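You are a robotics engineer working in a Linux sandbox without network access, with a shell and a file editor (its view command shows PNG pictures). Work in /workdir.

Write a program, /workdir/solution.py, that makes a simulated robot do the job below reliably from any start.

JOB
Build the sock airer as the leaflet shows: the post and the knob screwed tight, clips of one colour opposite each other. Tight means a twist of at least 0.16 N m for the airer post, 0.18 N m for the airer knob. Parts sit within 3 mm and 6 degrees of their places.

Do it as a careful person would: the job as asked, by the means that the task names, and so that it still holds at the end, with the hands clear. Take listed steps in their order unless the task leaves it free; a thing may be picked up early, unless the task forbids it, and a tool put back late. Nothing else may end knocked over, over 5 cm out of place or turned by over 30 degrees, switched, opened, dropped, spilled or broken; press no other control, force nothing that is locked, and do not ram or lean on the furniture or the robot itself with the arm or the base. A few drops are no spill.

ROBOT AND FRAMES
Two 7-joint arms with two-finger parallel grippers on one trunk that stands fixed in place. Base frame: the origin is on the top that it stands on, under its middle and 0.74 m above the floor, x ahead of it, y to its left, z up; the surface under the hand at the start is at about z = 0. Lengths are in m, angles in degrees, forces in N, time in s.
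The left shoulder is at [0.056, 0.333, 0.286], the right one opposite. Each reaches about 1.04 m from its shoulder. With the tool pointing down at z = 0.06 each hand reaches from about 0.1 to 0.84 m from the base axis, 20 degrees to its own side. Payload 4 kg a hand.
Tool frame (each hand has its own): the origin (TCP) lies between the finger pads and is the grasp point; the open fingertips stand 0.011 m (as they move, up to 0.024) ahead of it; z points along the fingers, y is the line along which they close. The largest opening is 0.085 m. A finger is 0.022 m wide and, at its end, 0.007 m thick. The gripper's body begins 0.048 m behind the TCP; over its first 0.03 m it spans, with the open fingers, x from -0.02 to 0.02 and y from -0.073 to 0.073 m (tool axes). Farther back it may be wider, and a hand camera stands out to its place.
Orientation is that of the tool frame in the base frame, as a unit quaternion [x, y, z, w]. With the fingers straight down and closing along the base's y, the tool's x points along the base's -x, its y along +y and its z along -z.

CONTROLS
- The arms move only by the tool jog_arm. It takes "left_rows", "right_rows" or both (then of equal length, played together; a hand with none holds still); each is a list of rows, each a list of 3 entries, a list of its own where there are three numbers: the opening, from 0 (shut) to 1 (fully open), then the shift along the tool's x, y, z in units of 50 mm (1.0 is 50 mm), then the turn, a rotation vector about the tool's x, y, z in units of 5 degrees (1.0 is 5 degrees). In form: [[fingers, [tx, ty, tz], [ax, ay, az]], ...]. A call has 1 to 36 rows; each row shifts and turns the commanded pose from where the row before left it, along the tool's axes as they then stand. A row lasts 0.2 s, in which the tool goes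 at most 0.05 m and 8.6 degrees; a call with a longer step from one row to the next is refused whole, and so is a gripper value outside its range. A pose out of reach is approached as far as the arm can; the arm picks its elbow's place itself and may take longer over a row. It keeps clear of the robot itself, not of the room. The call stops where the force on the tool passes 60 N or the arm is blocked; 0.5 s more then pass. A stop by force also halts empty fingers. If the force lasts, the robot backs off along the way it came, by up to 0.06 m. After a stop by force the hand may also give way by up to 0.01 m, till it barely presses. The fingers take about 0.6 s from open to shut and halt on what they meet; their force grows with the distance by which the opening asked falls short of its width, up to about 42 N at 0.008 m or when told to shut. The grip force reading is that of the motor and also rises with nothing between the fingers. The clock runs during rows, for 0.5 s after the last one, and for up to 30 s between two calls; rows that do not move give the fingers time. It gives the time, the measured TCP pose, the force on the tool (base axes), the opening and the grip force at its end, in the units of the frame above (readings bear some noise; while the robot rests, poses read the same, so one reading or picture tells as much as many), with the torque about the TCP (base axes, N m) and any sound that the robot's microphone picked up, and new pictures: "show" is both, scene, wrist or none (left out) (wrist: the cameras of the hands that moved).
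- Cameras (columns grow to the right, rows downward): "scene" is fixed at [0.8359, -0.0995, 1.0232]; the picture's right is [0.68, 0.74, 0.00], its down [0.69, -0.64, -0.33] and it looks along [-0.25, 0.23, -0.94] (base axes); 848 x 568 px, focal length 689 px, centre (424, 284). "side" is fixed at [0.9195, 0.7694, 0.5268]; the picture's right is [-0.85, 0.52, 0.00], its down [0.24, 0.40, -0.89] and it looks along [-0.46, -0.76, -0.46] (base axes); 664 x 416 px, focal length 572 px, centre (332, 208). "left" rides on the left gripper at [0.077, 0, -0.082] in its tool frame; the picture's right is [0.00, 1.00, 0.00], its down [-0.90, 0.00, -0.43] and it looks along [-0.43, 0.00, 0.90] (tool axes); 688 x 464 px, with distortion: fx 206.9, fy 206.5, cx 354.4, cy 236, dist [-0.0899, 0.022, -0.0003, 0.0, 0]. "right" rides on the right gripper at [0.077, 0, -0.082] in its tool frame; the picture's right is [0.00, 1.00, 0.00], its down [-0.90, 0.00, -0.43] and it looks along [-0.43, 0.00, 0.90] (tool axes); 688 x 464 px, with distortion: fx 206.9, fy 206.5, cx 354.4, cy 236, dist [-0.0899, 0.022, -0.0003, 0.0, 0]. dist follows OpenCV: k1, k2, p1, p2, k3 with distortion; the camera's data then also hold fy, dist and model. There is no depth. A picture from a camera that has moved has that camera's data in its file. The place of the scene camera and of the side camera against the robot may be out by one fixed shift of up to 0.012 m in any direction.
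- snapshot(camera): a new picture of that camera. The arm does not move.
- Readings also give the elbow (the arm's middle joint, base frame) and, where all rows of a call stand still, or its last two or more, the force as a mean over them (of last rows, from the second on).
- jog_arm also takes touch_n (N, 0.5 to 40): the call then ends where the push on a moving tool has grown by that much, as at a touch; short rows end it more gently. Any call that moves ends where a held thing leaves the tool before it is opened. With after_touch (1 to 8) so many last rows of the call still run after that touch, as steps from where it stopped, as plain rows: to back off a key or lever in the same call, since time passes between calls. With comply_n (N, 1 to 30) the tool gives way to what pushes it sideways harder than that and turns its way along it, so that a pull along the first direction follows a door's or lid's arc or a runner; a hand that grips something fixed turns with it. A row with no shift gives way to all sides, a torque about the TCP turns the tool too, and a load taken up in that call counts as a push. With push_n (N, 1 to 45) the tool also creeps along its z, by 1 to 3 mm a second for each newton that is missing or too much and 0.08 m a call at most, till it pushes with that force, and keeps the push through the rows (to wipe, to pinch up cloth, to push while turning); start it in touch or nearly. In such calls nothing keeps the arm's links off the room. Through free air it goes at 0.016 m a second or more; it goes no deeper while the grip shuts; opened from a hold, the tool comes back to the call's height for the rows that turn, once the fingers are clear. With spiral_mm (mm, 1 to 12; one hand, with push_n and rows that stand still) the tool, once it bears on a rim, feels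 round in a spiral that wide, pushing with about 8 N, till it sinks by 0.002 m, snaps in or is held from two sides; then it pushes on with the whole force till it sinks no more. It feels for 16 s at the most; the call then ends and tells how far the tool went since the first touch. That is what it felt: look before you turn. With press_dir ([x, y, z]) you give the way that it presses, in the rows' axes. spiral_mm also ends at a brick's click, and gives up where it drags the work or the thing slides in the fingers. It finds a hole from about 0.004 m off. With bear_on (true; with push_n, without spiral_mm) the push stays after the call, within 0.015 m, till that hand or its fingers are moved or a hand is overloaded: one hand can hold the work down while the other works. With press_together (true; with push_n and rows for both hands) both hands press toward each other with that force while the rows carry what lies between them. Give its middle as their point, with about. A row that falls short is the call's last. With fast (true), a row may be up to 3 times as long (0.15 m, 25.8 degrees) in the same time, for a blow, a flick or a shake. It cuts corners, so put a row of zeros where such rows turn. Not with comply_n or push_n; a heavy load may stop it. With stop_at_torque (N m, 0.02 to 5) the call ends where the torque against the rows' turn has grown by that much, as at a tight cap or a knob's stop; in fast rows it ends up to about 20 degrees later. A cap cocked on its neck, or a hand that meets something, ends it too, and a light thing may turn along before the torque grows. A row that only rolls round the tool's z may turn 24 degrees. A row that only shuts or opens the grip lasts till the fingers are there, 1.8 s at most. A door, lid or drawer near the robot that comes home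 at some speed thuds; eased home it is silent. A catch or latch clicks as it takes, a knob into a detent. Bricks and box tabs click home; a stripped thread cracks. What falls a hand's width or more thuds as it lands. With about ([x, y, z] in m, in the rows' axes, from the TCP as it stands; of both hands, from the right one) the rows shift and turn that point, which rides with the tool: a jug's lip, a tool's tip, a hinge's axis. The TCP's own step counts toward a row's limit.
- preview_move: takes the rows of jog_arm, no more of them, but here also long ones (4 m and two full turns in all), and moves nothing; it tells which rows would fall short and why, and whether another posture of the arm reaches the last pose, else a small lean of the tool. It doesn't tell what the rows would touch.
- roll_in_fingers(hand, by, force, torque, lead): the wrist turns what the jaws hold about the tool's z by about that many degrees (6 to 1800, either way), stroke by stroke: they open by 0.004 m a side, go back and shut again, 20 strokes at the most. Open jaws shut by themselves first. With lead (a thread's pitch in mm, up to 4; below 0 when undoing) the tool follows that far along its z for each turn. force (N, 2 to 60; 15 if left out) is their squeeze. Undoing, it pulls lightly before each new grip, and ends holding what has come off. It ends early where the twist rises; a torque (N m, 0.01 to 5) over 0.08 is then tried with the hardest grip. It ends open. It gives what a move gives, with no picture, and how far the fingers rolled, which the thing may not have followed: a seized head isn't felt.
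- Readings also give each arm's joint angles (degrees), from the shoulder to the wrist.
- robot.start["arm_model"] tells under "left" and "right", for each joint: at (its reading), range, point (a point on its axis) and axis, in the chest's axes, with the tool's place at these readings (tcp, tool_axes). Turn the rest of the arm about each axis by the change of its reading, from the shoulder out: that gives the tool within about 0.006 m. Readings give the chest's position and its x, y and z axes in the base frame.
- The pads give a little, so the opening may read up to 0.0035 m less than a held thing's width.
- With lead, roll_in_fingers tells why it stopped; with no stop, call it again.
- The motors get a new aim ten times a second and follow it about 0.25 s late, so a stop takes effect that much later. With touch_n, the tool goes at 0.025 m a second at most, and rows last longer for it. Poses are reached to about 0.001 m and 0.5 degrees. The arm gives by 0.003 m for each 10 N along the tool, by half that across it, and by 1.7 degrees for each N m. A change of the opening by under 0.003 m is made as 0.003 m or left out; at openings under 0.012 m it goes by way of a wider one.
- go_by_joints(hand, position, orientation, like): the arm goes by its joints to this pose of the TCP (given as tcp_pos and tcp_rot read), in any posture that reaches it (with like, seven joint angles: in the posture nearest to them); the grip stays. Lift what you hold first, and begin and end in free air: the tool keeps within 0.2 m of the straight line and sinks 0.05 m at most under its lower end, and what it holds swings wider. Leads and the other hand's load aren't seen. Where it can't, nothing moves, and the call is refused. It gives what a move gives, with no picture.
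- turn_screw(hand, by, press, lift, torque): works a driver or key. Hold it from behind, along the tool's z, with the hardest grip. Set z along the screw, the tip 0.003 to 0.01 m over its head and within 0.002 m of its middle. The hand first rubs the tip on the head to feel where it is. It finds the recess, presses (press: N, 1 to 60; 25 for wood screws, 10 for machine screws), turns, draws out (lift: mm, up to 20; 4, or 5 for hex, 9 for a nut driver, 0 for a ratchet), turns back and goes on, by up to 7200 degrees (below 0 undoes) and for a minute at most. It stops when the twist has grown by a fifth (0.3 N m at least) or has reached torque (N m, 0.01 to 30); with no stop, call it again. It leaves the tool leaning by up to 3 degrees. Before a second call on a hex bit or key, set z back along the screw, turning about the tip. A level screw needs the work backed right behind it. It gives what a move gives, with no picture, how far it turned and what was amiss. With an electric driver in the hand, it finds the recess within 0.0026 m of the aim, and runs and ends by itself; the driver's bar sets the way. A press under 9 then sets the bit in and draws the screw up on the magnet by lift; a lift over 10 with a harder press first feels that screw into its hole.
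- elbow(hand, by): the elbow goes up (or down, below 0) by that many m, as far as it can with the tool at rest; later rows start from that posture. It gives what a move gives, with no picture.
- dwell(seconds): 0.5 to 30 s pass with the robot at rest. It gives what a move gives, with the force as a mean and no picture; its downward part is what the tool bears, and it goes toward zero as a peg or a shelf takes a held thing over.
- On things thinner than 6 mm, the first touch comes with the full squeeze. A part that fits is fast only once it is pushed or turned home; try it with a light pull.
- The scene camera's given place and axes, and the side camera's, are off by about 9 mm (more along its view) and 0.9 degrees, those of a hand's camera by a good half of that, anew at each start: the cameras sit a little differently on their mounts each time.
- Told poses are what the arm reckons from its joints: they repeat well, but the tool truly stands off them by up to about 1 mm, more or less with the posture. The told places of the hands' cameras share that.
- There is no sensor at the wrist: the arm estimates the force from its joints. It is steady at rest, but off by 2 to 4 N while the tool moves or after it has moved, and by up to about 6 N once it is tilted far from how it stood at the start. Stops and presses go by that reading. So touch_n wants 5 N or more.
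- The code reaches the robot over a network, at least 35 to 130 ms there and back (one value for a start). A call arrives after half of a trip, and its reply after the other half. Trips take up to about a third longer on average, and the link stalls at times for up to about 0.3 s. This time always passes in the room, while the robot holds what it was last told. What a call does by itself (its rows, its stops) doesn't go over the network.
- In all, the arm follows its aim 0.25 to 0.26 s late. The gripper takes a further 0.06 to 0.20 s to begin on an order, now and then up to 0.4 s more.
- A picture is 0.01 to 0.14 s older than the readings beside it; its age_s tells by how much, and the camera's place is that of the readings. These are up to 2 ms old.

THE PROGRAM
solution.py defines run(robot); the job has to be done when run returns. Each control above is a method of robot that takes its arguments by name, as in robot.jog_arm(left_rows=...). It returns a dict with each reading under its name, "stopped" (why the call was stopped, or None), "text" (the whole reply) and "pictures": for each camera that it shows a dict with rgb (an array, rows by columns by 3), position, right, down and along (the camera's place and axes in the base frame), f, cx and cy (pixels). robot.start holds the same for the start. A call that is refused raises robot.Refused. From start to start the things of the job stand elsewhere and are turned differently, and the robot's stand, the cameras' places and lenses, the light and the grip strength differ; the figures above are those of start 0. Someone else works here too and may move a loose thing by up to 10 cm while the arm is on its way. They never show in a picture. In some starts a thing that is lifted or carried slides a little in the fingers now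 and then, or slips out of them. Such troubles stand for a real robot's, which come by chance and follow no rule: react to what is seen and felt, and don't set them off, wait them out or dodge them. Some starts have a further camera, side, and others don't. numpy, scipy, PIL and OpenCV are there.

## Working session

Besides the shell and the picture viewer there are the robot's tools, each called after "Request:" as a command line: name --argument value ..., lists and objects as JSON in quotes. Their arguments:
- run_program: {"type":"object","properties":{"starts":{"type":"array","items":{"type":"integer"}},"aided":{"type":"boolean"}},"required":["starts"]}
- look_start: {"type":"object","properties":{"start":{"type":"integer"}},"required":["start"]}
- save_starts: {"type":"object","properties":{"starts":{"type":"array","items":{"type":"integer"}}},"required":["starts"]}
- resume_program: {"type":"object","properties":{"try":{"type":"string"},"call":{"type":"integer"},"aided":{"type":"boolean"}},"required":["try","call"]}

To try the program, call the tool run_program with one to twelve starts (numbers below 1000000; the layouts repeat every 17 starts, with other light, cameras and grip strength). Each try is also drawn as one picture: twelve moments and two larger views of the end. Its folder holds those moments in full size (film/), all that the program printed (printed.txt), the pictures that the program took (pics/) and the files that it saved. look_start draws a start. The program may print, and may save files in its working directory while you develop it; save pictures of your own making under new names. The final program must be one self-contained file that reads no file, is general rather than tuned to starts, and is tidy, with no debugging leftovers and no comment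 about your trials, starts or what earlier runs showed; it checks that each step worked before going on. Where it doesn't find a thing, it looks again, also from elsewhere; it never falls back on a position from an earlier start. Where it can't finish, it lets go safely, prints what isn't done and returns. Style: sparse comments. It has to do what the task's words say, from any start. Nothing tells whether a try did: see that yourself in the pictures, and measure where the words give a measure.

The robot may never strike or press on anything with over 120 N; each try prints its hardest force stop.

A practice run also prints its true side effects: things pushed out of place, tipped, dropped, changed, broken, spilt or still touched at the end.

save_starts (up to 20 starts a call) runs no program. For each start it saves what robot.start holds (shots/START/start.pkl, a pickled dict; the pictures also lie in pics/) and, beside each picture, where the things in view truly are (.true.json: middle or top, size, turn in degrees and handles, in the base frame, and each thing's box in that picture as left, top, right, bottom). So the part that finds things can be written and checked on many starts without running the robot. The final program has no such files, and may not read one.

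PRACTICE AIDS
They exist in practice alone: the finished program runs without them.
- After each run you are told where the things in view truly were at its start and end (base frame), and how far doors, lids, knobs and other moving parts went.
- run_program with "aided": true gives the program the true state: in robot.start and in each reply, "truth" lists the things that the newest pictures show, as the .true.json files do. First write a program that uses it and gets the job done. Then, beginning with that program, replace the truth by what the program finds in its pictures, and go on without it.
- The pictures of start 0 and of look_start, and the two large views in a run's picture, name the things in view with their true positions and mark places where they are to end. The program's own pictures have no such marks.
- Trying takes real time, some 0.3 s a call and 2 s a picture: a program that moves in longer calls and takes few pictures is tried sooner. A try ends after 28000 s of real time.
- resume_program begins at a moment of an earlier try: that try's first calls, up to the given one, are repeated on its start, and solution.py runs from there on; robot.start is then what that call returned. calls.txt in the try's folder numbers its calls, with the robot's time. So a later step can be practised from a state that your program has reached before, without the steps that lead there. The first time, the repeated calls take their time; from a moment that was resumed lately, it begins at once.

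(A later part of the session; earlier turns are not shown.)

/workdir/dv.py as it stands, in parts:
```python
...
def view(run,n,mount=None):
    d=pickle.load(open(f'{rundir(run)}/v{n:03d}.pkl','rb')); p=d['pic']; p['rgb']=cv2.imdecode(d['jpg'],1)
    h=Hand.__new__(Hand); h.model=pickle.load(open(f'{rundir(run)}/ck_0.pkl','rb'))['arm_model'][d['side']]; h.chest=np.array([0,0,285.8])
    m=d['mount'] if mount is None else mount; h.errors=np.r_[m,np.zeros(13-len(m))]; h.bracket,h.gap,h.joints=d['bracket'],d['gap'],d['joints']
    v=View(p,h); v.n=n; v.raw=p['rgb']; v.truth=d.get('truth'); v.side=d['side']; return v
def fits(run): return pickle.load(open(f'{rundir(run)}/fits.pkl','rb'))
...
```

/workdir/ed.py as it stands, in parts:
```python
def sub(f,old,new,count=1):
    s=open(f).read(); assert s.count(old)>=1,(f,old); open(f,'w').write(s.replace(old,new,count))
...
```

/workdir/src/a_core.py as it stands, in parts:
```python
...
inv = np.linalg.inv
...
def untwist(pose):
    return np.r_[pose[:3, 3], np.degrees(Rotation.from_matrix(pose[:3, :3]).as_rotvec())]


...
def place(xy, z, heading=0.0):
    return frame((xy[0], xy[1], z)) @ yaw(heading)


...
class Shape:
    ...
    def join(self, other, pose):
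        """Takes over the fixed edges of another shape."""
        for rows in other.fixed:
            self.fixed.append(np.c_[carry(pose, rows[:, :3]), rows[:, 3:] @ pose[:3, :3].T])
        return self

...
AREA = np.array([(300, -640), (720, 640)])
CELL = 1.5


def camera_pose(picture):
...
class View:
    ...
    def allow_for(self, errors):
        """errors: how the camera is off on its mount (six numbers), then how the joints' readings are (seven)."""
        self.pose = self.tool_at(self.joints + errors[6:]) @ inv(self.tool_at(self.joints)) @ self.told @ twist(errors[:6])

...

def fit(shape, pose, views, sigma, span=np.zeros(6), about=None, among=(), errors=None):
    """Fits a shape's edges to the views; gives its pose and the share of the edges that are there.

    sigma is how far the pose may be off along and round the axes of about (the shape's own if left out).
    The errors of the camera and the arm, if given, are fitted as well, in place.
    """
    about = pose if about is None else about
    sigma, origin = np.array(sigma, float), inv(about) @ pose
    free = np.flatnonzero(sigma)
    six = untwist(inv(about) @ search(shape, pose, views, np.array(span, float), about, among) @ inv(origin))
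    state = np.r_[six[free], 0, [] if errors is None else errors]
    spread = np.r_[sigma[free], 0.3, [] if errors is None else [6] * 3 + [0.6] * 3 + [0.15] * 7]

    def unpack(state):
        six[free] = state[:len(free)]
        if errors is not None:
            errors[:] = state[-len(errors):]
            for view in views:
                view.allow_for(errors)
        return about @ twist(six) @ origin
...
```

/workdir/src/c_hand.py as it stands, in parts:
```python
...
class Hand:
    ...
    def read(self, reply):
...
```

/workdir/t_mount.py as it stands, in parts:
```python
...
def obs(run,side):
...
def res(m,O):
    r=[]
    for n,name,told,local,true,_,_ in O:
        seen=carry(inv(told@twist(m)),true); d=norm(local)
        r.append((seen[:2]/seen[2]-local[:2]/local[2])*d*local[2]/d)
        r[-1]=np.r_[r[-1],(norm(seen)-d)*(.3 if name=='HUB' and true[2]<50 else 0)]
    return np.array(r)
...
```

```bash
cd /workdir; sed -n 230,500p src/e_job.py; cat dev.py; cat ed.py; cat lg.sh
```

```text
            raise Trouble('a part is not where it was')
        return found[0]

    # ------------------------------------------------------------ setting

    def view_load(self, hand):
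        """Takes a picture and finds the held part in it, also after it has slid between the pads."""
        view = hand.snap()
        pose, pads, among = view.tool @ hand.held, view.tool @ shift(z=15), self.standing()
        found = fit(hand.load, pose, [view], (0.7, 0.7, 0.7, 0.7, 0.7, 0.7), about=pads, among=among)
        for turn, play, enough in ((0, 0, 0.85), (0, 10, 0.85), (20, 10, 0.55), (-20, 10, 0.55)):
            if found[1] < enough:
                guess = pads @ pitch(turn) @ inv(pads) @ pose
                slid = fit(hand.load, guess, [view], (5, 0.7, 5, 0.7, 5, 0.7), (10, 0, 12, 0, play, 0), pads, among)
                found = slid if slid[1] > found[1] + 0.06 else found
        if found[1] < 0.35:
            raise Trouble('the part is not in the fingers as it should be')
        hand.held = inv(view.tool) @ found[0]
        view.screens.append((hand.load, found[0]))
        return view

    def follow(self, views, leaning):
        """Finds the airer from all views. Unless the hand hides it, the last one must show it where it was."""
        axis = self.axis
        if not leaning:
            self.locate(views[-1:], 2)
            if norm(self.axis - axis) > 6:
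                raise Trouble('the airer has moved')
        self.axis, heading = axis, self.heading  # the hub turns freely, so only the last view tells its heading
        self.locate(views, 1)
        self.heading = heading

    def set_in(self, hand, seat, entry, headings, press, slack):
        """Lowers the held part onto its seat, which it begins to enter so far above it."""
        def tool_at(height):
            pivot = frame((self.base() @ seat)[:3, 3])
            tool = shift(z=height) @ self.base() @ seat @ inv(hand.held)
            return tool if heading is None else pivot @ yaw(heading - heading_of(tool)) @ inv(pivot) @ tool

        def shortfall():
            self.view_load(hand)
            note('depth', hand.pose[2, 3] - tool_at(0)[2, 3], hand.pose[:2, 3] - tool_at(0)[:2, 3], tilt(hand.pose @ hand.held))
            return hand.pose[2, 3] - tool_at(0)[2, 3]

        leaning, over = tilt(inv(hand.held)) < 138, max(entry, self.top - seat[2, 3]) + 18
        heading = None if headings is None else hand.easy_heading(self.axis, headings)
        if heading is not None and leaning:
            for heading in np.sign(hand.shoulder[1]) * np.array([70, 85, 100]):
                if not hand.overreach(shift(30) @ tool_at(over)):
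                    break
        views = []
        for offset in ((120, 75), (120, -75)) if leaning else ((77, 0),):
            hand.travel(ahead(tool_at(over), *offset), tool_at(over)[2, 3])
            views.append(self.view_load(hand))
            self.locate(views[-1:])
        hand.move(tool_at(over), 25)
        if over > entry + 30:
            hand.move(tool_at(entry + 18), 12)
        for _ in range(3):
            if not hand.feel(tool_at(entry + 5), 1.2):
                hand.move(shift(z=6) @ hand.aim, 3)
            self.follow(views + [self.view_load(hand)], leaning)
            off = untwist(inv(tool_at(entry + 5) @ hand.held) @ hand.pose @ hand.held)
            note('off', off)
            if norm(off[:2]) < 1.2 and norm(off[3:]) < 1.5:
                break
        hand.feel(tool_at(entry + 3), 0.25)
        if hand.feel(tool_at(entry - 4), 0.4):
            hand.feel(tool_at(-press), 1.2)
        short = shortfall()
        if press > 0 and slack < short < entry + 3:
            hand.play([hand.aim] * 5, push_n=8, spiral_mm=2.5, press_dir=(-hand.pose[2, :3]).tolist())
            note('spiral', hand.stopped)
            short = shortfall()
        if not -3.3 < short <= slack:
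            hand.move(shift(z=entry + 8 - short) @ hand.aim, 5)
            raise Trouble('the part does not go in')

    def mount(self, hand, take, shape, seat, entry, headings=None, colour=None, press=5, slack=3):
        """Fetches a part, sets it on the airer and makes sure that it sits there."""
        if hand.load or hand.source is None or not self.sits(hand, shape, seat, colour):
            if not hand.load:
                take(hand)
            self.set_in(hand, seat, entry, headings, press, slack)
            hand.let_go(8 if shape is ARM else 14)
            if not self.sits(hand, shape, seat, colour):
                raise Trouble('the part does not sit in its place')
        hand.source = None
        self.built.append((shape, seat))

    # ------------------------------------------------------------ screwing

    def run_down(self, hand, tool):
        """Rolls the part down its thread till it bears."""
        if not self.grasp(hand, tool, 30, 14):
            raise Trouble('the fingers cannot get round the part')
        for _ in range(3):
            hand.call('roll_in_fingers', hand=hand.side, by=1440, force=20, torque=0.12, lead=1.5)
            if hand.stopped:
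                break
        hand.set_gap(44)
        hand.withdraw()

    def tighten(self, hand, tool, width):
        """Turns a part up to a firm twist. Where the pads or the foot slip first, the hand bears down as well."""
        if not self.grasp(hand, tool, width, 16):
            raise Trouble('the fingers cannot get round the part')
        for press in ({}, dict(push_n=20, bear_on=True)):
            if press:
                hand.play([hand.aim] * 6, **press)
                hand.opening = 0
                hand.play([hand.aim] * 4, **press)
            start = heading_of(hand.pose)
            hand.play([hand.aim @ yaw(angle) for angle in np.arange(1, 31) * 1.5], stop_at_torque=0.55, **press)
            loaded, halted = hand.torque[2], 'torque' in (hand.stopped or '')
            hand.set_gap(width + 16)
            note('twist', wrap(start - heading_of(hand.pose)), loaded, hand.torque[2], halted)
            if halted or loaded - hand.torque[2] > FIRM:
                return hand.withdraw()
        raise Trouble('the part does not get tight')

    def settle(self, hand, shape, z):
        """Notes that the last part is screwed down to this height, and checks it."""
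        hand.move(shift(z=35) @ hand.aim)
        self.built[-1] = (shape, shift(z=z))
        if self.refit(hand.snap(), shape, shift(z=z))[0] > 2.5:
            raise Trouble('the part is not screwed down')

    # ------------------------------------------------------------ the steps

    def set_post(self):
        self.mount(self.right, self.take_post, POST, shift(z=BOSS + 5), STUD_TOP - BOSS - 5, range(0, 360, 15), slack=1.8)
        self.top = POST_TOP + 5

    def run_post_down(self):
        heading = self.right.outward(self.axis) + 180
        self.look_at_airer(self.right, heading)
        self.run_down(self.right, pointing((*self.axis, COLLAR + 14), heading))

    def tighten_post(self):
        hand, heading = self.right, self.right.outward(self.axis) + 210
        self.look_at_airer(hand, heading)
        self.tighten(hand, pointing((*self.axis, POST_TOP - PALM + 6), heading), 30)
        self.settle(hand, POST, BOSS)

    def set_hub(self):
        self.heading = self.left.outward(self.axis) + 45
        self.mount(self.right, self.take_hub, HUB, shift(z=COLLAR), POST_TOP - COLLAR, self.heading + np.arange(0, 360, 90))
        self.built[-1], self.mark = (HUB, shift(z=COLLAR)), (HUB, COLLAR)

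    def set_arm(self, number):
        self.mount(self.left, self.take_arm, ARM, ARM_SEATS[number], 18)

    def set_disc(self):
        self.mount(self.right, self.take_disc, DISC, shift(z=ARM_TOP + 0.7), POST_TOP - ARM_TOP,
                   self.heading + np.arange(45, 360, 90))
        self.mark = (DISC, ARM_TOP + 0.7)

    def set_knob(self):
        self.mount(self.right, self.take_knob, KNOB, shift(z=DISC_TOP + 3), POST_TOP - DISC_TOP - 3, range(0, 360, 15), 'teal')
        self.top = KNOB_TOP + 3

    def run_knob_down(self):
        heading = self.right.outward(self.axis) + 180
        self.look_at_airer(self.right, heading)
        self.run_down(self.right, pinch((*self.axis, DISC_TOP + 6), heading, 30))

    def tighten_knob(self):
        hand, heading = self.right, self.right.outward(self.axis) + 210
        wire = loop_heading(self.look_at_airer(hand, heading), self.axis)
        self.tighten(hand, pinch((*self.axis, DISC_TOP + 23.5), heading + wrap(wire - heading, 180), 4), 4.5)
        self.settle(hand, KNOB, DISC_TOP)

    def arm_skews(self, hand):
        """Finds the hub and tells how far each arm is turned in its socket."""
        self.mark = (HUB, COLLAR)
        view = self.look_at_airer(hand)
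        arm_seats, among = [], self.standing(ARM)
        for seat in ARM_SEATS:
            pose = self.confirmed(fit(ARM, self.base() @ seat, [view], (0.4, 0.4, 0.5, 0, 0, 9), (0, 0, 0, 0, 0, 10), among=among))
            arm_seats.append(inv(self.base()) @ pose)
        self.built = [part for part in self.built if part[0] is not ARM] + [(ARM, seat) for seat in arm_seats]
        self.arm_seats, self.cross = arm_seats, cross_of(arm_seats)
        self.mark = (self.cross, 0)
        note('skews', np.array([wrap(bearing(seat[:2, 0]), 90) for seat in arm_seats]), self.axis, self.heading)
        return [wrap(bearing(seat[:2, 0]), 90) for seat in arm_seats]

    def align_arms(self):
        """The knob can drag the arms round in their sockets; they are pinched back before it is tight."""
        hand = min((self.left, self.right), key=lambda hand: norm(hand.shoulder[:2] - self.axis))
        skews = self.arm_skews(self.right)
        for allowed in (1.5, 2.0, 2.5):
            if np.abs(skews).max() < allowed:
                break
            if hand is self.left:
                self.look_at_airer(hand)
            for seat, skew in zip(ARM_SEATS, skews):
                if abs(skew) > 1.5:
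                    bar = self.base() @ seat @ shift(45, 0, 20)
                    heading = hand.easy_heading(bar[:3, 3], bearing(bar[:2, 0]) + np.array([0, 180]))
                    if self.grasp(hand, pinch(bar[:3, 3], heading, 13), 13, 22):
                        hand.let_go(22)
            skews = self.arm_skews(hand)

    def clip_seat(self, number):
        return self.arm_seats[number] @ shift(EYE, 0, 28 - 66)

    def set_clip(self, number):
        hand, seat, colour = self.left, self.clip_seat(number), CLIP_COLOURS[number]
        cap = carry(self.base() @ seat, (0, 0, 67 + 76))
        facing = hand.outward(cap) + 180
        lean = next((lean for lean in (0, 10, 20) if not hand.overreach(pinch(cap, facing, 26, lean))), 30)
        self.mount(hand, lambda hand: self.take_clip(hand, colour, lean), CLIP, seat, 66,
                   facing + np.array([0] if lean else [-60, 0, 60]), colour, press=-1, slack=7)

    def finish(self):
        for number, colour in enumerate(CLIP_COLOURS[:3]):
            if not self.sits(self.left, CLIP, self.clip_seat(number), colour):
                raise Trouble(f'one of the {colour} clips is no longer in its eye')
        self.left.park()

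    def steps(self):
        return [('finding the parts', self.prepare_right),
                ('setting the post on the foot', self.set_post),
                ('screwing the post down', self.run_post_down),
                ('tightening the post', self.tighten_post),
                ('setting the hub', self.set_hub),
                ('finding the hub again', self.prepare_left),
                *((f'setting arm {n + 1}', partial(self.set_arm, n)) for n in range(4)),
                ('setting the lock disc', self.set_disc),
                ('setting the knob', self.set_knob),
                ('screwing the knob down', self.run_knob_down),
                ('lining up the arms', self.align_arms),
                ('tightening the knob', self.tighten_knob),
                ('finding the eyes', partial(self.arm_skews, self.left)),
                *((f'hanging clip {n + 1}', partial(self.set_clip, n)) for n in range(4)),
                ('the last check', self.finish)]

    def persist(self, step):
        for attempt in range(ATTEMPTS):
            try:
                for hand in (self.left, self.right) if attempt else ():
                    hand.get_clear()
                return step()
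            except Trouble as trouble:
                note('TROUBLE', trouble)
                if attempt == ATTEMPTS - 1:
                    raise

    def give_up(self):
        for hand in (self.left, self.right):
            for action in (hand.get_clear, hand.put_back, hand.park):
                try:
                    action()
                except Trouble as trouble:
                    print(trouble)


def run(robot):
    job = Job(robot)
    steps = job.steps()
    for number, (_, step) in enumerate(steps):
        try:
            job.persist(step)
        except Trouble as trouble:
            job.give_up()
            print(f'Stopped, as {trouble}. Not done:', ', '.join(name for name, _ in steps[number:]))
            return
    print('The airer is built.')
# development harness: runs src/*.py with logging, saved views and checkpoints
import sys,glob,pickle,re,time,traceback,os
import numpy as np
sys.path.insert(0,'/workdir')
np.set_printoptions(precision=2,suppress=True,linewidth=220)
G={}
ROOT='/workdir/src'
def load():
    for f in sorted(glob.glob(ROOT+'/[a-z]_*.py')): exec(compile(open(f).read(),f,'exec'),G)
    return G
LOG=[]; STATE={'calls':0,'time':0,'pics':0}
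def extra(r): return ' | '.join(l for l in r['text'].split('\n') if l and not re.match(r'(left|right)_|chest|time',l))[:400]
def fmt(a):
    if isinstance(a,dict) and 'text' in a: return extra(a)
    if isinstance(a,(float,np.floating)): return f'{a:.2f}'
    return str(a)
def log(*a):
    LOG.append(f"[{STATE['calls']} t{STATE['time']:.0f} p{STATE['pics']}] "+' '.join(map(fmt,a)))
    open('log.txt','a').write(LOG[-1]+'\n')
class Wrap:
    def __init__(s,r): s._r=r; s.start=r.start; s.Refused=r.Refused
    def __getattr__(s,n):
        f=getattr(s._r,n)
        def g(**k):
            STATE['calls']+=1; r=f(**k); STATE['time']=r.get('time',STATE['time'])
            if n=='dwell': pass
            elif n!='snapshot':
                h='left' if 'left_rows' in k or k.get('hand')=='left' else 'right'
                o={a:b for a,b in k.items() if 'rows' not in a and a not in('hand','position','orientation','like','press_dir')}
                log('   ',n,h[0],len(k.get(h+'_rows',[])),o or '',np.array(r[h+'_tcp_pos'])*1000,'F',r[h+'_force'],'Tz',r[h+'_torque'][2],'w',round(r[h+'_width']*1000,1),'q',np.round(r[h+'_joint angles']).astype(int),r['stopped'] or '',*( [r] if re.search('sound|heard|thud|click|crack',r['text']) else []))
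            else: STATE['last']=r
            return r
        return g
def instrument():
    G['note']=lambda *a:log('NOTE',*a)
    H=G['Hand']; snap=H.snap
    def mysnap(self):
        v=snap(self); STATE['pics']+=1; v.n=STATE['pics']; p=dict(STATE['last']['pictures'][self.side]); p.pop('rgb')
        pickle.dump(dict(pic=p,jpg=G['cv2'].imencode('.png',STATE['last']['pictures'][self.side]['rgb'])[1],tool=self.pose,bracket=self.bracket,gap=self.gap,mount=self.errors.copy(),side=self.side,joints=self.joints,truth=STATE['last'].get('truth')),open(f'v{v.n:03d}.pkl','wb')); return v
    H.snap=mysnap
    fit=G['fit']; names={id(v):k for k,v in G.items() if isinstance(v,G['Shape'])}
    def myfit(shape,pose,views,sigma,*a,**k):
        p,s=fit(shape,pose,views,sigma,*a,**k); d=G['untwist'](np.linalg.inv(pose)@p)
        log('  fit',names.get(id(shape),'CROSS'),[v.n for v in views],f'{s:.2f}',p[:3,3],'tilt',G['tilt'](p),'hd',G['bearing'](p[:2,0]),'d',d,*(['mount',k['errors']] if k.get('errors') is not None else []))
        FITS.append((names.get(id(shape),'CROSS'),[v.n for v in views],p,s,pose)); return p,s
    G['fit']=myfit
FITS=[]
def pack(job):
    names={id(v):k for k,v in G.items() if isinstance(v,G['Shape'])}
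    d={k:v for k,v in job.__dict__.items() if k not in('left','right','built','mark','cross')}; d['mark']=(names.get(id(job.mark[0]),'CROSS'),job.mark[1])
    d['built']=[(names[id(s)],p) for s,p in getattr(job,'built',[])]
    d['hands']={h:{k:getattr(getattr(job,h),k) for k in('errors','opening','bracket','skew')} for h in('left','right')}
    return d
def make(robot,ck=None,at=None):
    load(); instrument()
    if ck:
        st=pickle.load(open(ck,'rb')); am=st['arm_model']; r=robot.dwell(seconds=0.5); r['arm_model']=am; r['pictures']={h:dict(position=[0,0,0],right=[1,0,0],down=[0,1,0],along=[0,0,1]) for h in('left','right')}; robot.start=r
        STATE['calls']=(at or st['calls'])+1
    w=Wrap(robot); job=G['Job'](w)
    if ck:
        d=st['job']
        for h,v in d.pop('hands').items(): getattr(job,h).__dict__.update(v); getattr(job,h).read(r)
        b=d.pop('built'); job.__dict__.update(d); job.cross=G['cross_of'](job.arm_seats) if job.mark[0]=='CROSS' else None; job.mark=(G.get(job.mark[0],job.cross),job.mark[1])
        if b: job.built=[(G[n],p) for n,p in b]
    return job,w
def checkpoint(job,w,name):
    pickle.dump(dict(job=pack(job),calls=STATE['calls'],arm_model=w.start['arm_model']),open(f'ck_{name}.pkl','wb'))
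def main(robot,first=0,last=99,ck=None,after=None,at=None):
    job,w=make(robot,ck,at)
    try:
        for i,(name,step) in enumerate(job.steps()):
            if first<=i<=last:
                checkpoint(job,w,i); log('STEP',i,name); job.persist(step)
            if i==last+1: checkpoint(job,w,i); log('STEP',i)
        if after: after(job,w)
    except Exception as e:
        log('FAIL',repr(e),traceback.format_exc().split('\n')[-7:-1] if not isinstance(e,G['Trouble']) else [l.strip()[-40:] for l in traceback.format_exc().split('\n') if 'File' in l])
    pickle.dump(FITS,open('fits.pkl','wb'))
    print('\n'.join(l for l in LOG if re.search('FAIL|TROUBLE',l))[:1500]); print(LOG[-1][:40])
def truth(): 
    return {x['name'].split()[-1]:x for x in (STATE['last'].get('truth') or []) if 'centre' in x}
def yaws(tag):
    T=truth(); arms=[round(G['wrap'](x['yaw']-T['hub']['yaw'],90)) for x in STATE['last']['truth'] if x['name']=='airer arm' and 'centre' in x] if 'hub' in T else ''
    log('EXP',tag,*[f"{k} {T[k]['yaw']:.0f}" for k in('foot','post','hub','disc','knob') if k in T],arms)
def knob_experiment(job,w):
    g=type('g',(),G); hand,heading=job.right,job.right.outward(job.axis)+240
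    wire=g.loop_heading(job.look_at_airer(hand,heading),job.axis); yaws('before')
    job.grasp(hand,g.pinch((*job.axis,g.DISC_TOP+23.5),heading+g.wrap(wire-heading,180),4),4.5,16)
    for k in range(9):
        hand.play([hand.aim@g.yaw(a) for a in(1.5,3,4.5,5)]); hand.rest(); loaded=hand.torque[2]; aim=hand.aim
        hand.set_gap(20); free=hand.torque[2]; hand.snap(); yaws(f'step {k} twist {loaded-free:.2f}'); hand.aim=aim; hand.set_gap(0)
    hand.set_gap(20); press=dict(push_n=20,bear_on=True)
    for k in range(4):
        hand.play([hand.aim]*6,**press); hand.opening=0; hand.play([hand.aim]*4,**press); base=hand.torque[2]
        hand.play([hand.aim@g.yaw(a) for a in np.arange(1,9)*1.5],stop_at_torque=0.9,**press); loaded=hand.torque[2]; st=bool(hand.stopped)
        hand.set_gap(20); free=hand.torque[2]; hand.snap(); yaws(f'press {k} twist {loaded-free:.2f} {loaded-base:.2f} {st}')
    hand.withdraw(); job.arm_skews(hand); yaws('end')
def sub(f,old,new,count=1):
    s=open(f).read(); assert s.count(old)>=1,(f,old); open(f,'w').write(s.replace(old,new,count))
def between(f,a,b,new):
    s=open(f).read(); i=s.index(a); j=s.index(b,i); open(f,'w').write(s[:i]+new+s[j:])
A,B,C,D,E=['src/'+n+'.py' for n in('a_core','b_parts','c_hand','d_find','e_job')]
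#!/bin/bash
# lg.sh RUN[.START] [first call [last call [grep [width]]]] : compact log
r=${1%%.*}; s=${1#*.}; [ "$s" = "$1" ] && s='*'
f=$(ls -d /workdir/runs/$(printf %03d $r)_start$s | head -1)/log.txt
awk -v a="${2:-0}" -v b="${3:-99999}" '{n=substr($1,2)+0} n>=a && n<=b' $f | sed -E 's/ +/ /g; s/\[ /[/g; s/ \]/]/g; s/jog_arm/j/; s/stopped in row ([0-9]+) \([a-z]+ hand\): the (force|torque)[^;]*;[^[]*/STOP\1 /; s/ tilt 0.00//' | grep -E "${4:-.}" | cut -c1-${5:-230}
```

```bash
cd /workdir; cat t_cal5.py; cat t_mount2.py; cat t_mount.py; cat t_posterr.py; cat devlib.py
```

```text
from t_mount import *
import re
for run in sys.argv[2:]:
    side=sys.argv[1]; F=fits(run); cal=[f for f in F if f[0]=='HUB' and len(f[1])>=5][side=='left']
    O=obs(run,side); V=[view(run,o[0]) for o in O]
    def ev(x):
        P=[]
        for o,v in zip(O,V): v.allow_for(np.r_[np.zeros(6),x[6:]]); P.append((o[0],o[1],v.pose,*o[3:]))
        r=res(x[:6],P); return 'rms %.2f max %.1f'%(r[:,:2].std(),np.abs(r[:,:2]).max())
    used=np.r_[untwist(inv(O[-1][2])@O[-1][6]),np.zeros(7)]
    x=np.r_[used[:3],np.zeros(10)]; t=time.time()
    p,s=fit(HUB,cal[4],[view(run,n,np.zeros(6)) for n in cal[1]],(5,5,.3,0,0,5),among=[(POST,place(cal[4][:2,3],28))] if side=='left' else [],errors=x)
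    print(run,'old',ev(used),'new',ev(x),'%.2f'%s,x,'%.1fs'%(time.time()-t))
from t_mount import *
am=pickle.load(open('runs/035_start28/ck_1.pkl','rb'))['arm_model']
def fk(model,j):
    pose=frame((0,0,285.8))
    for point,axis,turn in zip(model['point'],model['axis'],j-model['at']):
        pv=frame(1000*np.array(point)); pose=pose@pv@twist([0,0,0,*turn*np.array(axis)])@inv(pv)
    return pose@frame(1000*np.array(model['tcp']),np.transpose(model['tool_axes']))
for run in sys.argv[2:]:
    side=sys.argv[1]; O=obs(run,side); model=pickle.load(open(rundir(run)+'/ck_1.pkl','rb'))['arm_model'][side]
    J=[pickle.load(open(f'{rundir(run)}/v{o[0]:03d}.pkl','rb'))['joints'] for o in O]
    def r(x):
        P=[(o[0],o[1],fk(model,j+x[6:])@inv(fk(model,j))@o[2],*o[3:]) for o,j in zip(O,J)]
        return res(x[:6],P)
    x=least_squares(lambda x:np.r_[r(x).ravel(),x[:3]/20,x[3:6]/2,x[6:]/1],np.zeros(13),loss='soft_l1').x
    print(run,'mount',x[:6],'joint offsets',x[6:],'rms %.2f'%r(x)[:,:2].std(),'max %.1f'%np.abs(r(x)).max())
# reference mount from truth: per-view fits of hub/foot against true places
from dv import *
from scipy.optimize import least_squares
def obs(run,side):
    F=fits(run); last={}
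    for name,vs,p,s,_ in F:
        if name in('HUB','FOOT') and len(vs)==1 and s>.78: last[(vs[0],name)]=p
    out=[]
    for (n,name),p in last.items():
        d=pickle.load(open(f'{rundir(run)}/v{n:03d}.pkl','rb'))
        if d['side']!=side: continue
        T=[x for x in d['truth'] if x['name']=='airer '+name.lower() and 'centre' in x]
        if not T: continue
        c=1000*np.array(T[0]['centre']); top=20 if name=='HUB' else 14
        true=np.r_[c[:2],(round(c[2]-10)+20 if name=='HUB' else 14)]
        if name=='HUB' and min(abs(true[2]-24),abs(true[2]-138))>1: continue
        told=camera_pose(d['pic']); used=told@twist(d['mount'])
        out.append((n,name,told,carry(inv(used),carry(p,(0,0,top))),true,wrap(bearing(p[:2,0])-T[0]['yaw'],90),used))
    return out
def res(m,O):
    r=[]
    for n,name,told,local,true,_,_ in O:
        seen=carry(inv(told@twist(m)),true); d=norm(local)
        r.append((seen[:2]/seen[2]-local[:2]/local[2])*d*local[2]/d)
        r[-1]=np.r_[r[-1],(norm(seen)-d)*(.3 if name=='HUB' and true[2]<50 else 0)]
    return np.array(r)
def ref(run,side):
    O=obs(run,side); return least_squares(lambda m:np.r_[res(m,O).ravel(),m[:3]/20,m[3:]/2],np.zeros(6),loss='soft_l1').x,O
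if __name__=='__main__':
  for run in sys.argv[2:]:
    m,O=ref(run,sys.argv[1]); used=untwist(inv(O[-1][2])@O[-1][6])
    print(run,len(O),'ref',m,'rms %.2f'%res(m,O)[:,:2].std(),'used',used,'rms %.2f'%res(used,O)[:,:2].std())
    if len(sys.argv)==3:
        for o,r,u in zip(O,res(m,O),res(used,O)): print(o[0],o[1],r,u)
from dv import *
import re
for d in sorted(glob.glob('runs/03[2-9]_start*')):
    run=re.sub(r'runs/0(\d+)_start',r'\1.',d); log=open(d+'/log.txt').read()
    m=re.search(r'p(\d+)\] NOTE off',log)
    if not m: continue
    n=int(m[1]); F=fits(run); v=pickle.load(open(f'{d}/v{n:03d}.pkl','rb'))
    if not v['truth']: continue
    T={x['name']:1000*np.array(x['centre']) for x in v['truth'] if 'centre' in x}
    P=max([(s,k) for k,(nm,vs,p,s,_) in enumerate(F) if nm=='POST' and vs==[n]]); P=F[P[1]][2]
    Ft=[p for nm,vs,p,s,_ in F if nm=='FOOT' and n in vs][-1]
    if 'airer post' not in T or 'airer foot' not in T: continue
    ep=carry(P,(0,0,72))-T['airer post']; ef=Ft[:2,3]-T['airer foot'][:2]
    seg=log[m.end():log.find('STEP 2')]
    print(run,'lean %.0f'%(180-tilt(v['tool'])),'post err',ep,'foot err',ef,'rel',ef-ep[:2],'spiral' if 'spiral' in seg else '',seg.count('TROUBLE') or '')
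import numpy as np, pickle, cv2
from scipy.spatial.transform import Rotation as Rot
A=np.array
def unit(v): v=A(v,float); return v/np.linalg.norm(v)
def Rz(d): return Rot.from_euler('z',d,degrees=True).as_matrix()
def Ry(d): return Rot.from_euler('y',d,degrees=True).as_matrix()
def Rx(d): return Rot.from_euler('x',d,degrees=True).as_matrix()
DOWN=np.diag([-1.,1,-1])
def down(yaw=0,pitch=0): return Rz(yaw)@DOWN@Ry(pitch)
class Dev:
    def __init__(s,robot):
        s.r=robot; s.last=robot.start; s.open={h:min(1,robot.start[h+'_width']/0.085) for h in('left','right')}; s.n=0; s.log=[]
        s.truth=robot.start.get('truth')
    def pose(s,h): return A(s.last[h+'_tcp_pos']),Rot.from_quat(s.last[h+'_tcp_rot']).as_matrix()
    def rows(s,h,p,R,grip=None,step=0.045,ang=8,start=None):
        p0,R0=start or s.pose(h)
        if grip is not None: s.open[h]=grip
        rv=Rot.from_matrix(R0.T@R).as_rotvec()
        n=int(max(1,np.ceil(np.linalg.norm(A(p)-p0)/step),np.ceil(np.degrees(np.linalg.norm(rv))/ang)))
        out=[];Rc=R0
        for i in range(n):
            out.append([s.open[h],(Rc.T@(A(p)-p0)/n/0.05).tolist(),(np.degrees(rv)/n/5).tolist()])
            Rc=Rc@Rot.from_rotvec(rv/n).as_matrix()
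        return out
    def jog(s,h,rows,**k):
        for i in range(0,len(rows),36):
            s.last=s.r.jog_arm(**{h+'_rows':rows[i:i+36]},**k)
            if s.last['stopped']: print('STOP',s.last['stopped']); break
        return s.last
    def go(s,h,p,R=None,grip=None,step=0.045,ang=8,**k):
        if R is None: R=s.pose(h)[1]
        r=s.jog(h,s.rows(h,p,R,grip,step,ang),**k)
        q,Q=s.pose(h)
        print(f"go {h} t={r['time']:.1f} p={np.round(q,4)} err={np.round((q-A(p))*1000,1)} {np.degrees(np.linalg.norm(Rot.from_matrix(Q.T@R).as_rotvec())):.2f} F={r[h+'_force']} T={r[h+'_torque']} w={r[h+'_width']} g={r[h+'_grip_force']}")
        return r
    def grip(s,h,g):
        s.open[h]=g
        r=s.jog(h,[[g,[0,0,0],[0,0,0]]]*2)
        print('grip',h,g,r[h+'_width'],r[h+'_grip_force'],r[h+'_force']); return r
    def snap(s,cam,name=None):
        r=s.r.snapshot(camera=cam); r={**s.last,**r}
        pickle.dump(r,open(f'snap_{name or s.n}.pkl','wb')); s.n+=1
        return r['pictures'][cam]
    def find(s,name): return [t for t in s.truth if t['name']==name]
    def look(s,h,target,dist,yaw,pitch,name=None):
        R=down(yaw,pitch)
        cam=A(target)-R@A([-0.43,0,0.9])*dist
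        s.go(h,cam-R@A([0.077,0,-0.082]),R)
        return s.snap(h,name)
def gbj(d,h,p,R,like=None):
    k={} if like is None else {'like':[float(x) for x in like]}
    d.last=r=d.r.go_by_joints(hand=h,position=[float(x) for x in p],orientation=Rot.from_matrix(R).as_quat().tolist(),**k)
    print('gbj',r['time'],r[h+'_tcp_pos'],r[h+'_joint angles'],r['stopped']); return r
def tr(d,*names,cam='scene'):
    r=d.r.snapshot(camera=cam)
    print('   TRUE',[(t['name'].split()[-1],t.get('centre'),t.get('yaw'),t.get('tilt')) for t in r.get('truth',[]) if any(n in t['name'] and 'tray' not in t['name'] for n in names)]); return r
def extra(r):
    import re
    return ' | '.join(l for l in r['text'].split('\n') if not re.match(r'(left|right)_|chest|time',l))
```

```bash
cd /workdir; cat dv.py; cat > t_cal6.py <<'E'
from t_mount import *
import re,dv
src=open('src/a_core.py').read()
i=src.index('def fit('); j=src.index('# ----',i)
def mk(prior):
    g=dict(vars(dv)); exec(src[i:j].replace('[0.15] * 7',repr(prior)),g); return g['fit']
PRI={'none':[1e-3]*7,'.15':[.15]*7,'56':[.03]*4+[.2,.2,.03],'mix':[.08]*4+[.2,.2,.08],'567':[.05]*4+[.2,.2,.2]}
tot={k:[] for k in PRI}
for run in sys.argv[2:]:
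    side=sys.argv[1]; F=fits(run); cal=[f for f in F if f[0]=='HUB' and len(f[1])>=5][side=='left']
    O=obs(run,side); V=[view(run,o[0]) for o in O]
    def ev(x):
        P=[]
        for o,v in zip(O,V): v.allow_for(np.r_[np.zeros(6),x[6:]]); P.append((o[0],o[1],v.pose,*o[3:]))
        r0=res(x[:6],P)[:,:2]
        f=lambda s:res(x[:6],[(a,b,c,d,e+np.r_[s,0],*rest) for a,b,c,d,e,*rest in P])[:,:2].ravel()
        r=least_squares(f,np.zeros(2)).fun
        return r0.std(),r.std(),np.abs(r).max()
    used=untwist(inv(O[-1][2])@O[-1][6]); out=[]
    for k,p in PRI.items():
        x=np.r_[used[:3],np.zeros(10)]
        _,s=mk(p)(HUB,cal[4],[view(run,n,np.zeros(6)) for n in cal[1]],(5,5,.3,0,0,5),among=[(POST,place(cal[4][:2,3],28))] if side=='left' else [],errors=x)
        e=ev(x); tot[k].append(e); out.append('%s %.2f %.2f %.1f s%.2f'%(k,*e,s))
    print(run,' | '.join(out))
for k in tot: print(k,np.mean(tot[k],0))
E
ls -d runs/035*; python3 t_cal6.py right $(ls -d runs/035* | sed -E 's/.*start/35./'); python3 t_cal6.py left $(ls -d runs/035* | sed -E 's/.*start/35./')
```

```text
import sys,pickle,glob,json,time
for _f in sorted(glob.glob('/workdir/src/[a-z]_*.py')): exec(compile(open(_f).read(),_f,'exec'))
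from mont import mont
CROSS=cross_of(ARM_SEATS)
np.set_printoptions(precision=2,suppress=True,linewidth=200)
def snap(run,name,cam,mount=np.zeros(6)):
    r=pickle.load(open(f'/workdir/runs/{run}/snap_{name}.pkl','rb'))
    tool=frame(1000*np.array(r[cam+'_tcp_pos']),Rotation.from_quat(r[cam+'_tcp_rot']).as_matrix())
    return View(r['pictures'][cam],inv(tool)@camera_pose(r['pictures'][cam]),1000*r[cam+'_width'],mount)
def overlay(v,items,size=440,pad=12,among=()):
    P=np.concatenate([v.pixels(v.edges(s,p,among)[0]) for s,p in items]+[np.zeros((0,2))])
    if not len(P): P=np.array([[0,0],[680,460.]])
    c=(P.min(0)+P.max(0))/2; h=(P.max(0)-P.min(0)).max()/2+pad; k=size/(2*h)
    M=np.array([[k,0,size/2-k*c[0]],[0,k,size/2-k*c[1]]])
    im=np.clip(cv2.warpAffine(v.rgb,M,(size,size),flags=cv2.INTER_CUBIC),0,255).astype(np.uint8)[:,:,::-1].copy()
    for p in P@M[:,:2].T+M[:,2]: cv2.circle(im,(int(p[0]*16),int(p[1]*16)),16,(0,0,255),-1,cv2.LINE_AA,4)
    return im
def merit(shape,pose,V,among=()):
    t=n=0
    for v in V:
        P,N=v.edges(shape,pose,among)
        if not len(P): continue
        f,w,_=v.trace(P,N,1.5); m=((v.pixels(P)-f)*N).sum(1); t+=(w*np.exp(-(m/.5)**2)).sum(); n+=len(P)
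    return t/n
def tune(make,x,items,sigma,steps=(1,.5,.25,.12)):
    x=np.array(x,float); items=[list(i) for i in items]
    def f(x):
        s=make(*x); return np.mean([merit(s,fit(s,p,V,sigma)[0] if refit else p,V) for p,V in items])
    for st in steps:
        for rep in range(2):
            for i in items: i[0]=fit(make(*x),i[0],i[1],sigma)[0]
            refit=False; b=f(x)
            for k in range(len(x)):
                for d in(st,-st):
                    for _ in range(3):
                        y=x.copy(); y[k]+=d; c=f(y)
                        if c>b: x,b=y,c
                        else: break
        print(st,x,round(b,3))
    return x,[i[0] for i in items]
def rundir(n):
    r,_,s=str(n).partition('.'); return glob.glob(f'/workdir/runs/{int(r):03d}_start{s or "*"}')[0]
def view(run,n,mount=None):
    d=pickle.load(open(f'{rundir(run)}/v{n:03d}.pkl','rb')); p=d['pic']; p['rgb']=cv2.imdecode(d['jpg'],1)
    h=Hand.__new__(Hand); h.model=pickle.load(open(f'{rundir(run)}/ck_0.pkl','rb'))['arm_model'][d['side']]; h.chest=np.array([0,0,285.8])
    m=d['mount'] if mount is None else mount; h.errors=np.r_[m,np.zeros(13-len(m))]; h.bracket,h.gap,h.joints=d['bracket'],d['gap'],d['joints']
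    v=View(p,h); v.n=n; v.raw=p['rgb']; v.truth=d.get('truth'); v.side=d['side']; return v
def fits(run): return pickle.load(open(f'{rundir(run)}/fits.pkl','rb'))
def show(run,ns,cols=3,size=440,out='view/a.png',pad=25):
    F=fits(run); ims=[]
    for n in ns:
        v=view(run,abs(n)); L={}
        for name,vs,p,s,_ in F:
            if abs(n) in vs and (name not in L or s>=L[name][1]-.06): L[name]=(p,s)
        im=overlay(v,[(globals()[k],p) for k,(p,s) in L.items()] if n>0 else [],size,pad)
        cv2.putText(im,f'{abs(n)} '+' '.join(f'{k} {s:.2f}' for k,(p,s) in L.items()),(4,16),0,.5,(0,255,255),1); ims.append(im)
    mont(ims,out,cols)
if __name__=='__main__': show(sys.argv[1],[int(a) for a in sys.argv[2:]])
runs/035_start22
runs/035_start24
runs/035_start26
runs/035_start28
runs/035_start31
runs/035_start34
runs/035_start35Traceback (most recent call last):
  File "/workdir/t_cal6.py", line 4, in <module>
    i=src.index('def fit('); j=src.index('# ----',i)
                               ~~~~~~~~~^^^^^^^^^^^^
ValueError: substring not found
Traceback (most recent call last):
  File "/workdir/t_cal6.py", line 4, in <module>
    i=src.index('def fit('); j=src.index('# ----',i)
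                               ~~~~~~~~~^^^^^^^^^^^^
ValueError: substring not found
```

```bash
cd /workdir; sed -i "s/j=src.index('# ----',i)/j=len(src)/" t_cal6.py; python3 t_cal6.py right $(ls -d runs/035* | sed -E 's/.*start/35./'); python3 t_cal6.py left $(ls -d runs/035* | sed -E 's/.*start/35./')
```

```text
35.22 none 0.37 0.27 0.6 s1.00 | .15 0.94 0.29 0.6 s1.00 | 56 0.62 0.28 0.6 s1.00 | mix 0.80 0.27 0.6 s1.00 | 567 0.69 0.27 0.6 s1.00
35.24 none 0.52 0.36 0.8 s1.00 | .15 0.48 0.40 0.9 s1.00 | 56 0.39 0.35 0.9 s1.00 | mix 0.39 0.37 0.9 s1.00 | 567 0.38 0.36 0.9 s1.00
35.26 none 0.37 0.36 1.2 s1.00 | .15 0.77 0.40 1.1 s1.00 | 56 0.45 0.36 1.0 s1.00 | mix 0.65 0.38 0.9 s1.00 | 567 0.53 0.37 0.9 s1.00
35.28 none 1.77 1.58 7.2 s0.90 | .15 0.77 0.56 1.9 s1.00 | 56 1.17 0.57 1.9 s1.00 | mix 0.65 0.52 1.8 s1.00 | 567 0.92 0.54 1.8 s1.00
35.31 none 0.43 0.27 0.6 s1.00 | .15 1.00 0.35 1.0 s1.00 | 56 0.36 0.28 0.6 s1.00 | mix 0.70 0.29 0.9 s1.00 | 567 0.43 0.27 0.7 s1.00
35.34 none 0.78 0.29 0.6 s1.00 | .15 0.69 0.39 1.0 s1.00 | 56 0.83 0.30 0.6 s1.00 | mix 0.82 0.36 0.9 s1.00 | 567 0.85 0.33 0.8 s1.00
35.35 none 0.67 0.35 0.8 s1.00 | .15 0.89 0.39 0.9 s1.00 | 56 0.59 0.36 0.7 s1.00 | mix 0.72 0.38 0.8 s1.00 | 567 0.62 0.37 0.8 s1.00
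none [0.7  0.5  1.71]
.15 [0.79 0.4  1.06]
56 [0.63 0.36 0.89]
mix [0.68 0.37 0.97]
567 [0.63 0.36 0.92]
35.22 none 0.57 0.53 1.5 s0.93 | .15 0.93 0.51 1.4 s0.91 | 56 0.66 0.53 1.5 s0.92 | mix 0.78 0.52 1.5 s0.92 | 567 0.70 0.53 1.5 s0.92
35.24 none 0.71 0.42 1.2 s0.91 | .15 0.56 0.43 1.4 s0.91 | 56 0.47 0.42 1.3 s0.91 | mix 0.48 0.43 1.3 s0.91 | 567 0.46 0.42 1.3 s0.91
35.26 none 0.71 0.36 0.9 s0.93 | .15 0.51 0.35 0.8 s0.92 | 56 0.42 0.34 0.9 s0.93 | mix 0.40 0.34 0.8 s0.93 | 567 0.39 0.34 0.9 s0.93
35.28 none 0.58 0.47 1.1 s0.90 | .15 1.11 0.45 1.1 s0.90 | 56 0.55 0.46 1.0 s0.90 | mix 0.85 0.46 1.1 s0.90 | 567 0.65 0.46 1.1 s0.90
35.31 none 0.72 0.25 0.6 s0.89 | .15 0.86 0.24 0.6 s0.89 | 56 0.55 0.24 0.6 s0.90 | mix 0.63 0.24 0.6 s0.90 | 567 0.55 0.24 0.6 s0.90
35.34 none 0.44 0.33 0.7 s0.89 | .15 0.50 0.33 0.7 s0.89 | 56 0.44 0.33 0.7 s0.89 | mix 0.47 0.33 0.7 s0.89 | 567 0.45 0.33 0.7 s0.89
35.35 none 0.51 0.50 1.0 s0.91 | .15 0.68 0.49 1.1 s0.91 | 56 0.78 0.49 1.1 s0.91 | mix 0.73 0.49 1.1 s0.91 | 567 0.76 0.49 1.1 s0.91
none [0.6  0.41 1.01]
.15 [0.74 0.4  1.02]
56 [0.55 0.4  1.02]
mix [0.62 0.4  1.02]
567 [0.56 0.4  1.01]
```

```bash
cd /workdir; python3 - <<'E'
from ed import *
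sub(A,"[6] * 3 + [0.6] * 3 + [0.15] * 7]","[6] * 3 + [0.6] * 3 + JOINT_DOUBT]")
sub(A,"CELL = 1.5\n","CELL = 1.5\nJOINT_DOUBT = [0.05, 0.05, 0.05, 0.05, 0.2, 0.2, 0.05]\n")
E
python3 t_posterr.py; grep -n "STEP" runs/035_start28/log.txt | head -5
```

```text
32.18 lean 63 post err [0.13 0.55 0.02] foot err [-0.32  0.81] rel [-0.46  0.26]  
32.19 lean 62 post err [ 0.04 -0.02 -0.98] foot err [-0.07 -1.16] rel [-0.12 -1.13]  
32.20 lean 62 post err [ 1.13 -1.4   0.93] foot err [ 0.25 -1.31] rel [-0.87  0.09]  
32.21 lean 63 post err [-0.18  0.84 -1.22] foot err [0.   0.63] rel [ 0.18 -0.22]  
32.25 lean 62 post err [ 0.4   0.75 -1.47] foot err [0.43 0.51] rel [ 0.04 -0.24]  
32.30 lean 61 post err [-0.88  0.31  0.36] foot err [-1.55 -0.43] rel [-0.67 -0.74]  
32.32 lean 62 post err [-0.32  0.26 -0.69] foot err [-0.94 -0.42] rel [-0.62 -0.68]  
33.22 lean 72 post err [-0.43  0.66  0.05] foot err [-1.02  0.51] rel [-0.59 -0.15]  
33.23 lean 72 post err [ 0.08  1.02 -0.22] foot err [ 1.26 -2.27] rel [ 1.18 -3.29]  
33.24 lean 1 post err [-0.87  0.14 -0.64] foot err [-0.82 -0.14] rel [ 0.05 -0.28]  
33.26 lean 73 post err [-1.06  0.9  -0.76] foot err [-0.33 -0.12] rel [ 0.73 -1.02]  
33.27 lean 72 post err [ 0.83 -0.45 -0.39] foot err [ 0.44 -1.53] rel [-0.39 -1.07]  
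33.29 lean 72 post err [ 0.3  -0.21 -0.72] foot err [ 0.44 -0.56] rel [ 0.14 -0.36] spiral 1
33.31 lean 72 post err [-0.38  0.43  0.53] foot err [0.01 0.  ] rel [ 0.39 -0.43]  5
33.33 lean 72 post err [-1.05  2.27 -0.84] foot err [-0.29  0.92] rel [ 0.75 -1.36]  
33.34 lean 72 post err [-0.78  0.47  0.45] foot err [-1.37  0.15] rel [-0.58 -0.32]  6
33.37 lean 72 post err [0.06 0.35 0.26] foot err [0.64 0.02] rel [ 0.58 -0.33]  
33.45 lean 73 post err [ 0.2   0.98 -0.81] foot err [1.92 0.77] rel [ 1.72 -0.21]  
33.47 lean 72 post err [-0.68 -0.73  0.37] foot err [-0.99 -1.82] rel [-0.31 -1.09]  
34.22 lean 72 post err [-0.04  1.    0.83] foot err [-0.9   0.51] rel [-0.86 -0.5 ]  
34.24 lean 1 post err [0.03 0.21 0.53] foot err [-0.74 -0.2 ] rel [-0.77 -0.4 ]  
34.26 lean 72 post err [-0.43  1.22 -0.36] foot err [-0.89 -0.05] rel [-0.46 -1.27]  
34.28 lean 72 post err [ 2.36  1.53 -4.2 ] foot err [ 6.06 -2.68] rel [ 3.7 -4.2]  6
34.31 lean 73 post err [-0.55  1.27  0.43] foot err [0.23 0.03] rel [ 0.78 -1.24]  
34.34 lean 74 post err [-1.25  0.44  0.85] foot err [-1.26  0.53] rel [-0.01  0.09]  
34.35 lean 73 post err [0.49 1.2  0.43] foot err [0.61 0.71] rel [ 0.12 -0.49]  
34.36 lean 72 post err [-0.65  1.6  -1.05] foot err [ 0.04 -0.11] rel [ 0.69 -1.7 ]  
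34.37 lean 73 post err [-0.05  0.86 -0.02] foot err [1.37 0.08] rel [ 1.42 -0.78]  
34.38 lean 73 post err [ 0.14  0.11 -1.18] foot err [0.11 0.46] rel [-0.03  0.34]  
34.41 lean 0 post err [0.24 1.56 0.27] foot err [0.15 1.58] rel [-0.1   0.02]  
34.45 lean 72 post err [ 0.62  1.71 -0.58] foot err [1.77 0.81] rel [ 1.15 -0.89]  
35.22 lean 72 post err [0.16 0.63 0.11] foot err [-0.81  0.4 ] rel [-0.97 -0.23]  
35.24 lean 1 post err [-0.89 -0.24 -0.37] foot err [-0.97 -0.35] rel [-0.08 -0.1 ]  
35.26 lean 72 post err [-0.93  0.92 -0.48] foot err [-0.99 -0.78] rel [-0.06 -1.7 ]  
35.28 lean 73 post err [ 4.83  0.97 -0.8 ] foot err [ 7.57 -2.32] rel [ 2.74 -3.29] spiral 1
35.31 lean 73 post err [-0.83  0.92  0.03] foot err [0.16 0.46] rel [ 0.99 -0.46]  
35.34 lean 72 post err [-0.75  0.37 -0.08] foot err [-1.26  0.49] rel [-0.51  0.11]  
35.35 lean 72 post err [-0.15  1.17  0.06] foot err [0.52 1.55] rel [0.68 0.38]  
1:[0 t0 p0] STEP 0 finding the parts
28:[30 t37 p8] STEP 1 setting the post on the foot
144:[112 t191 p23] STEP 2 screwing the post down
157:[125 t295 p24] STEP 3 tightening the post
172:[140 t319 p26] STEP 4 setting the hub
```

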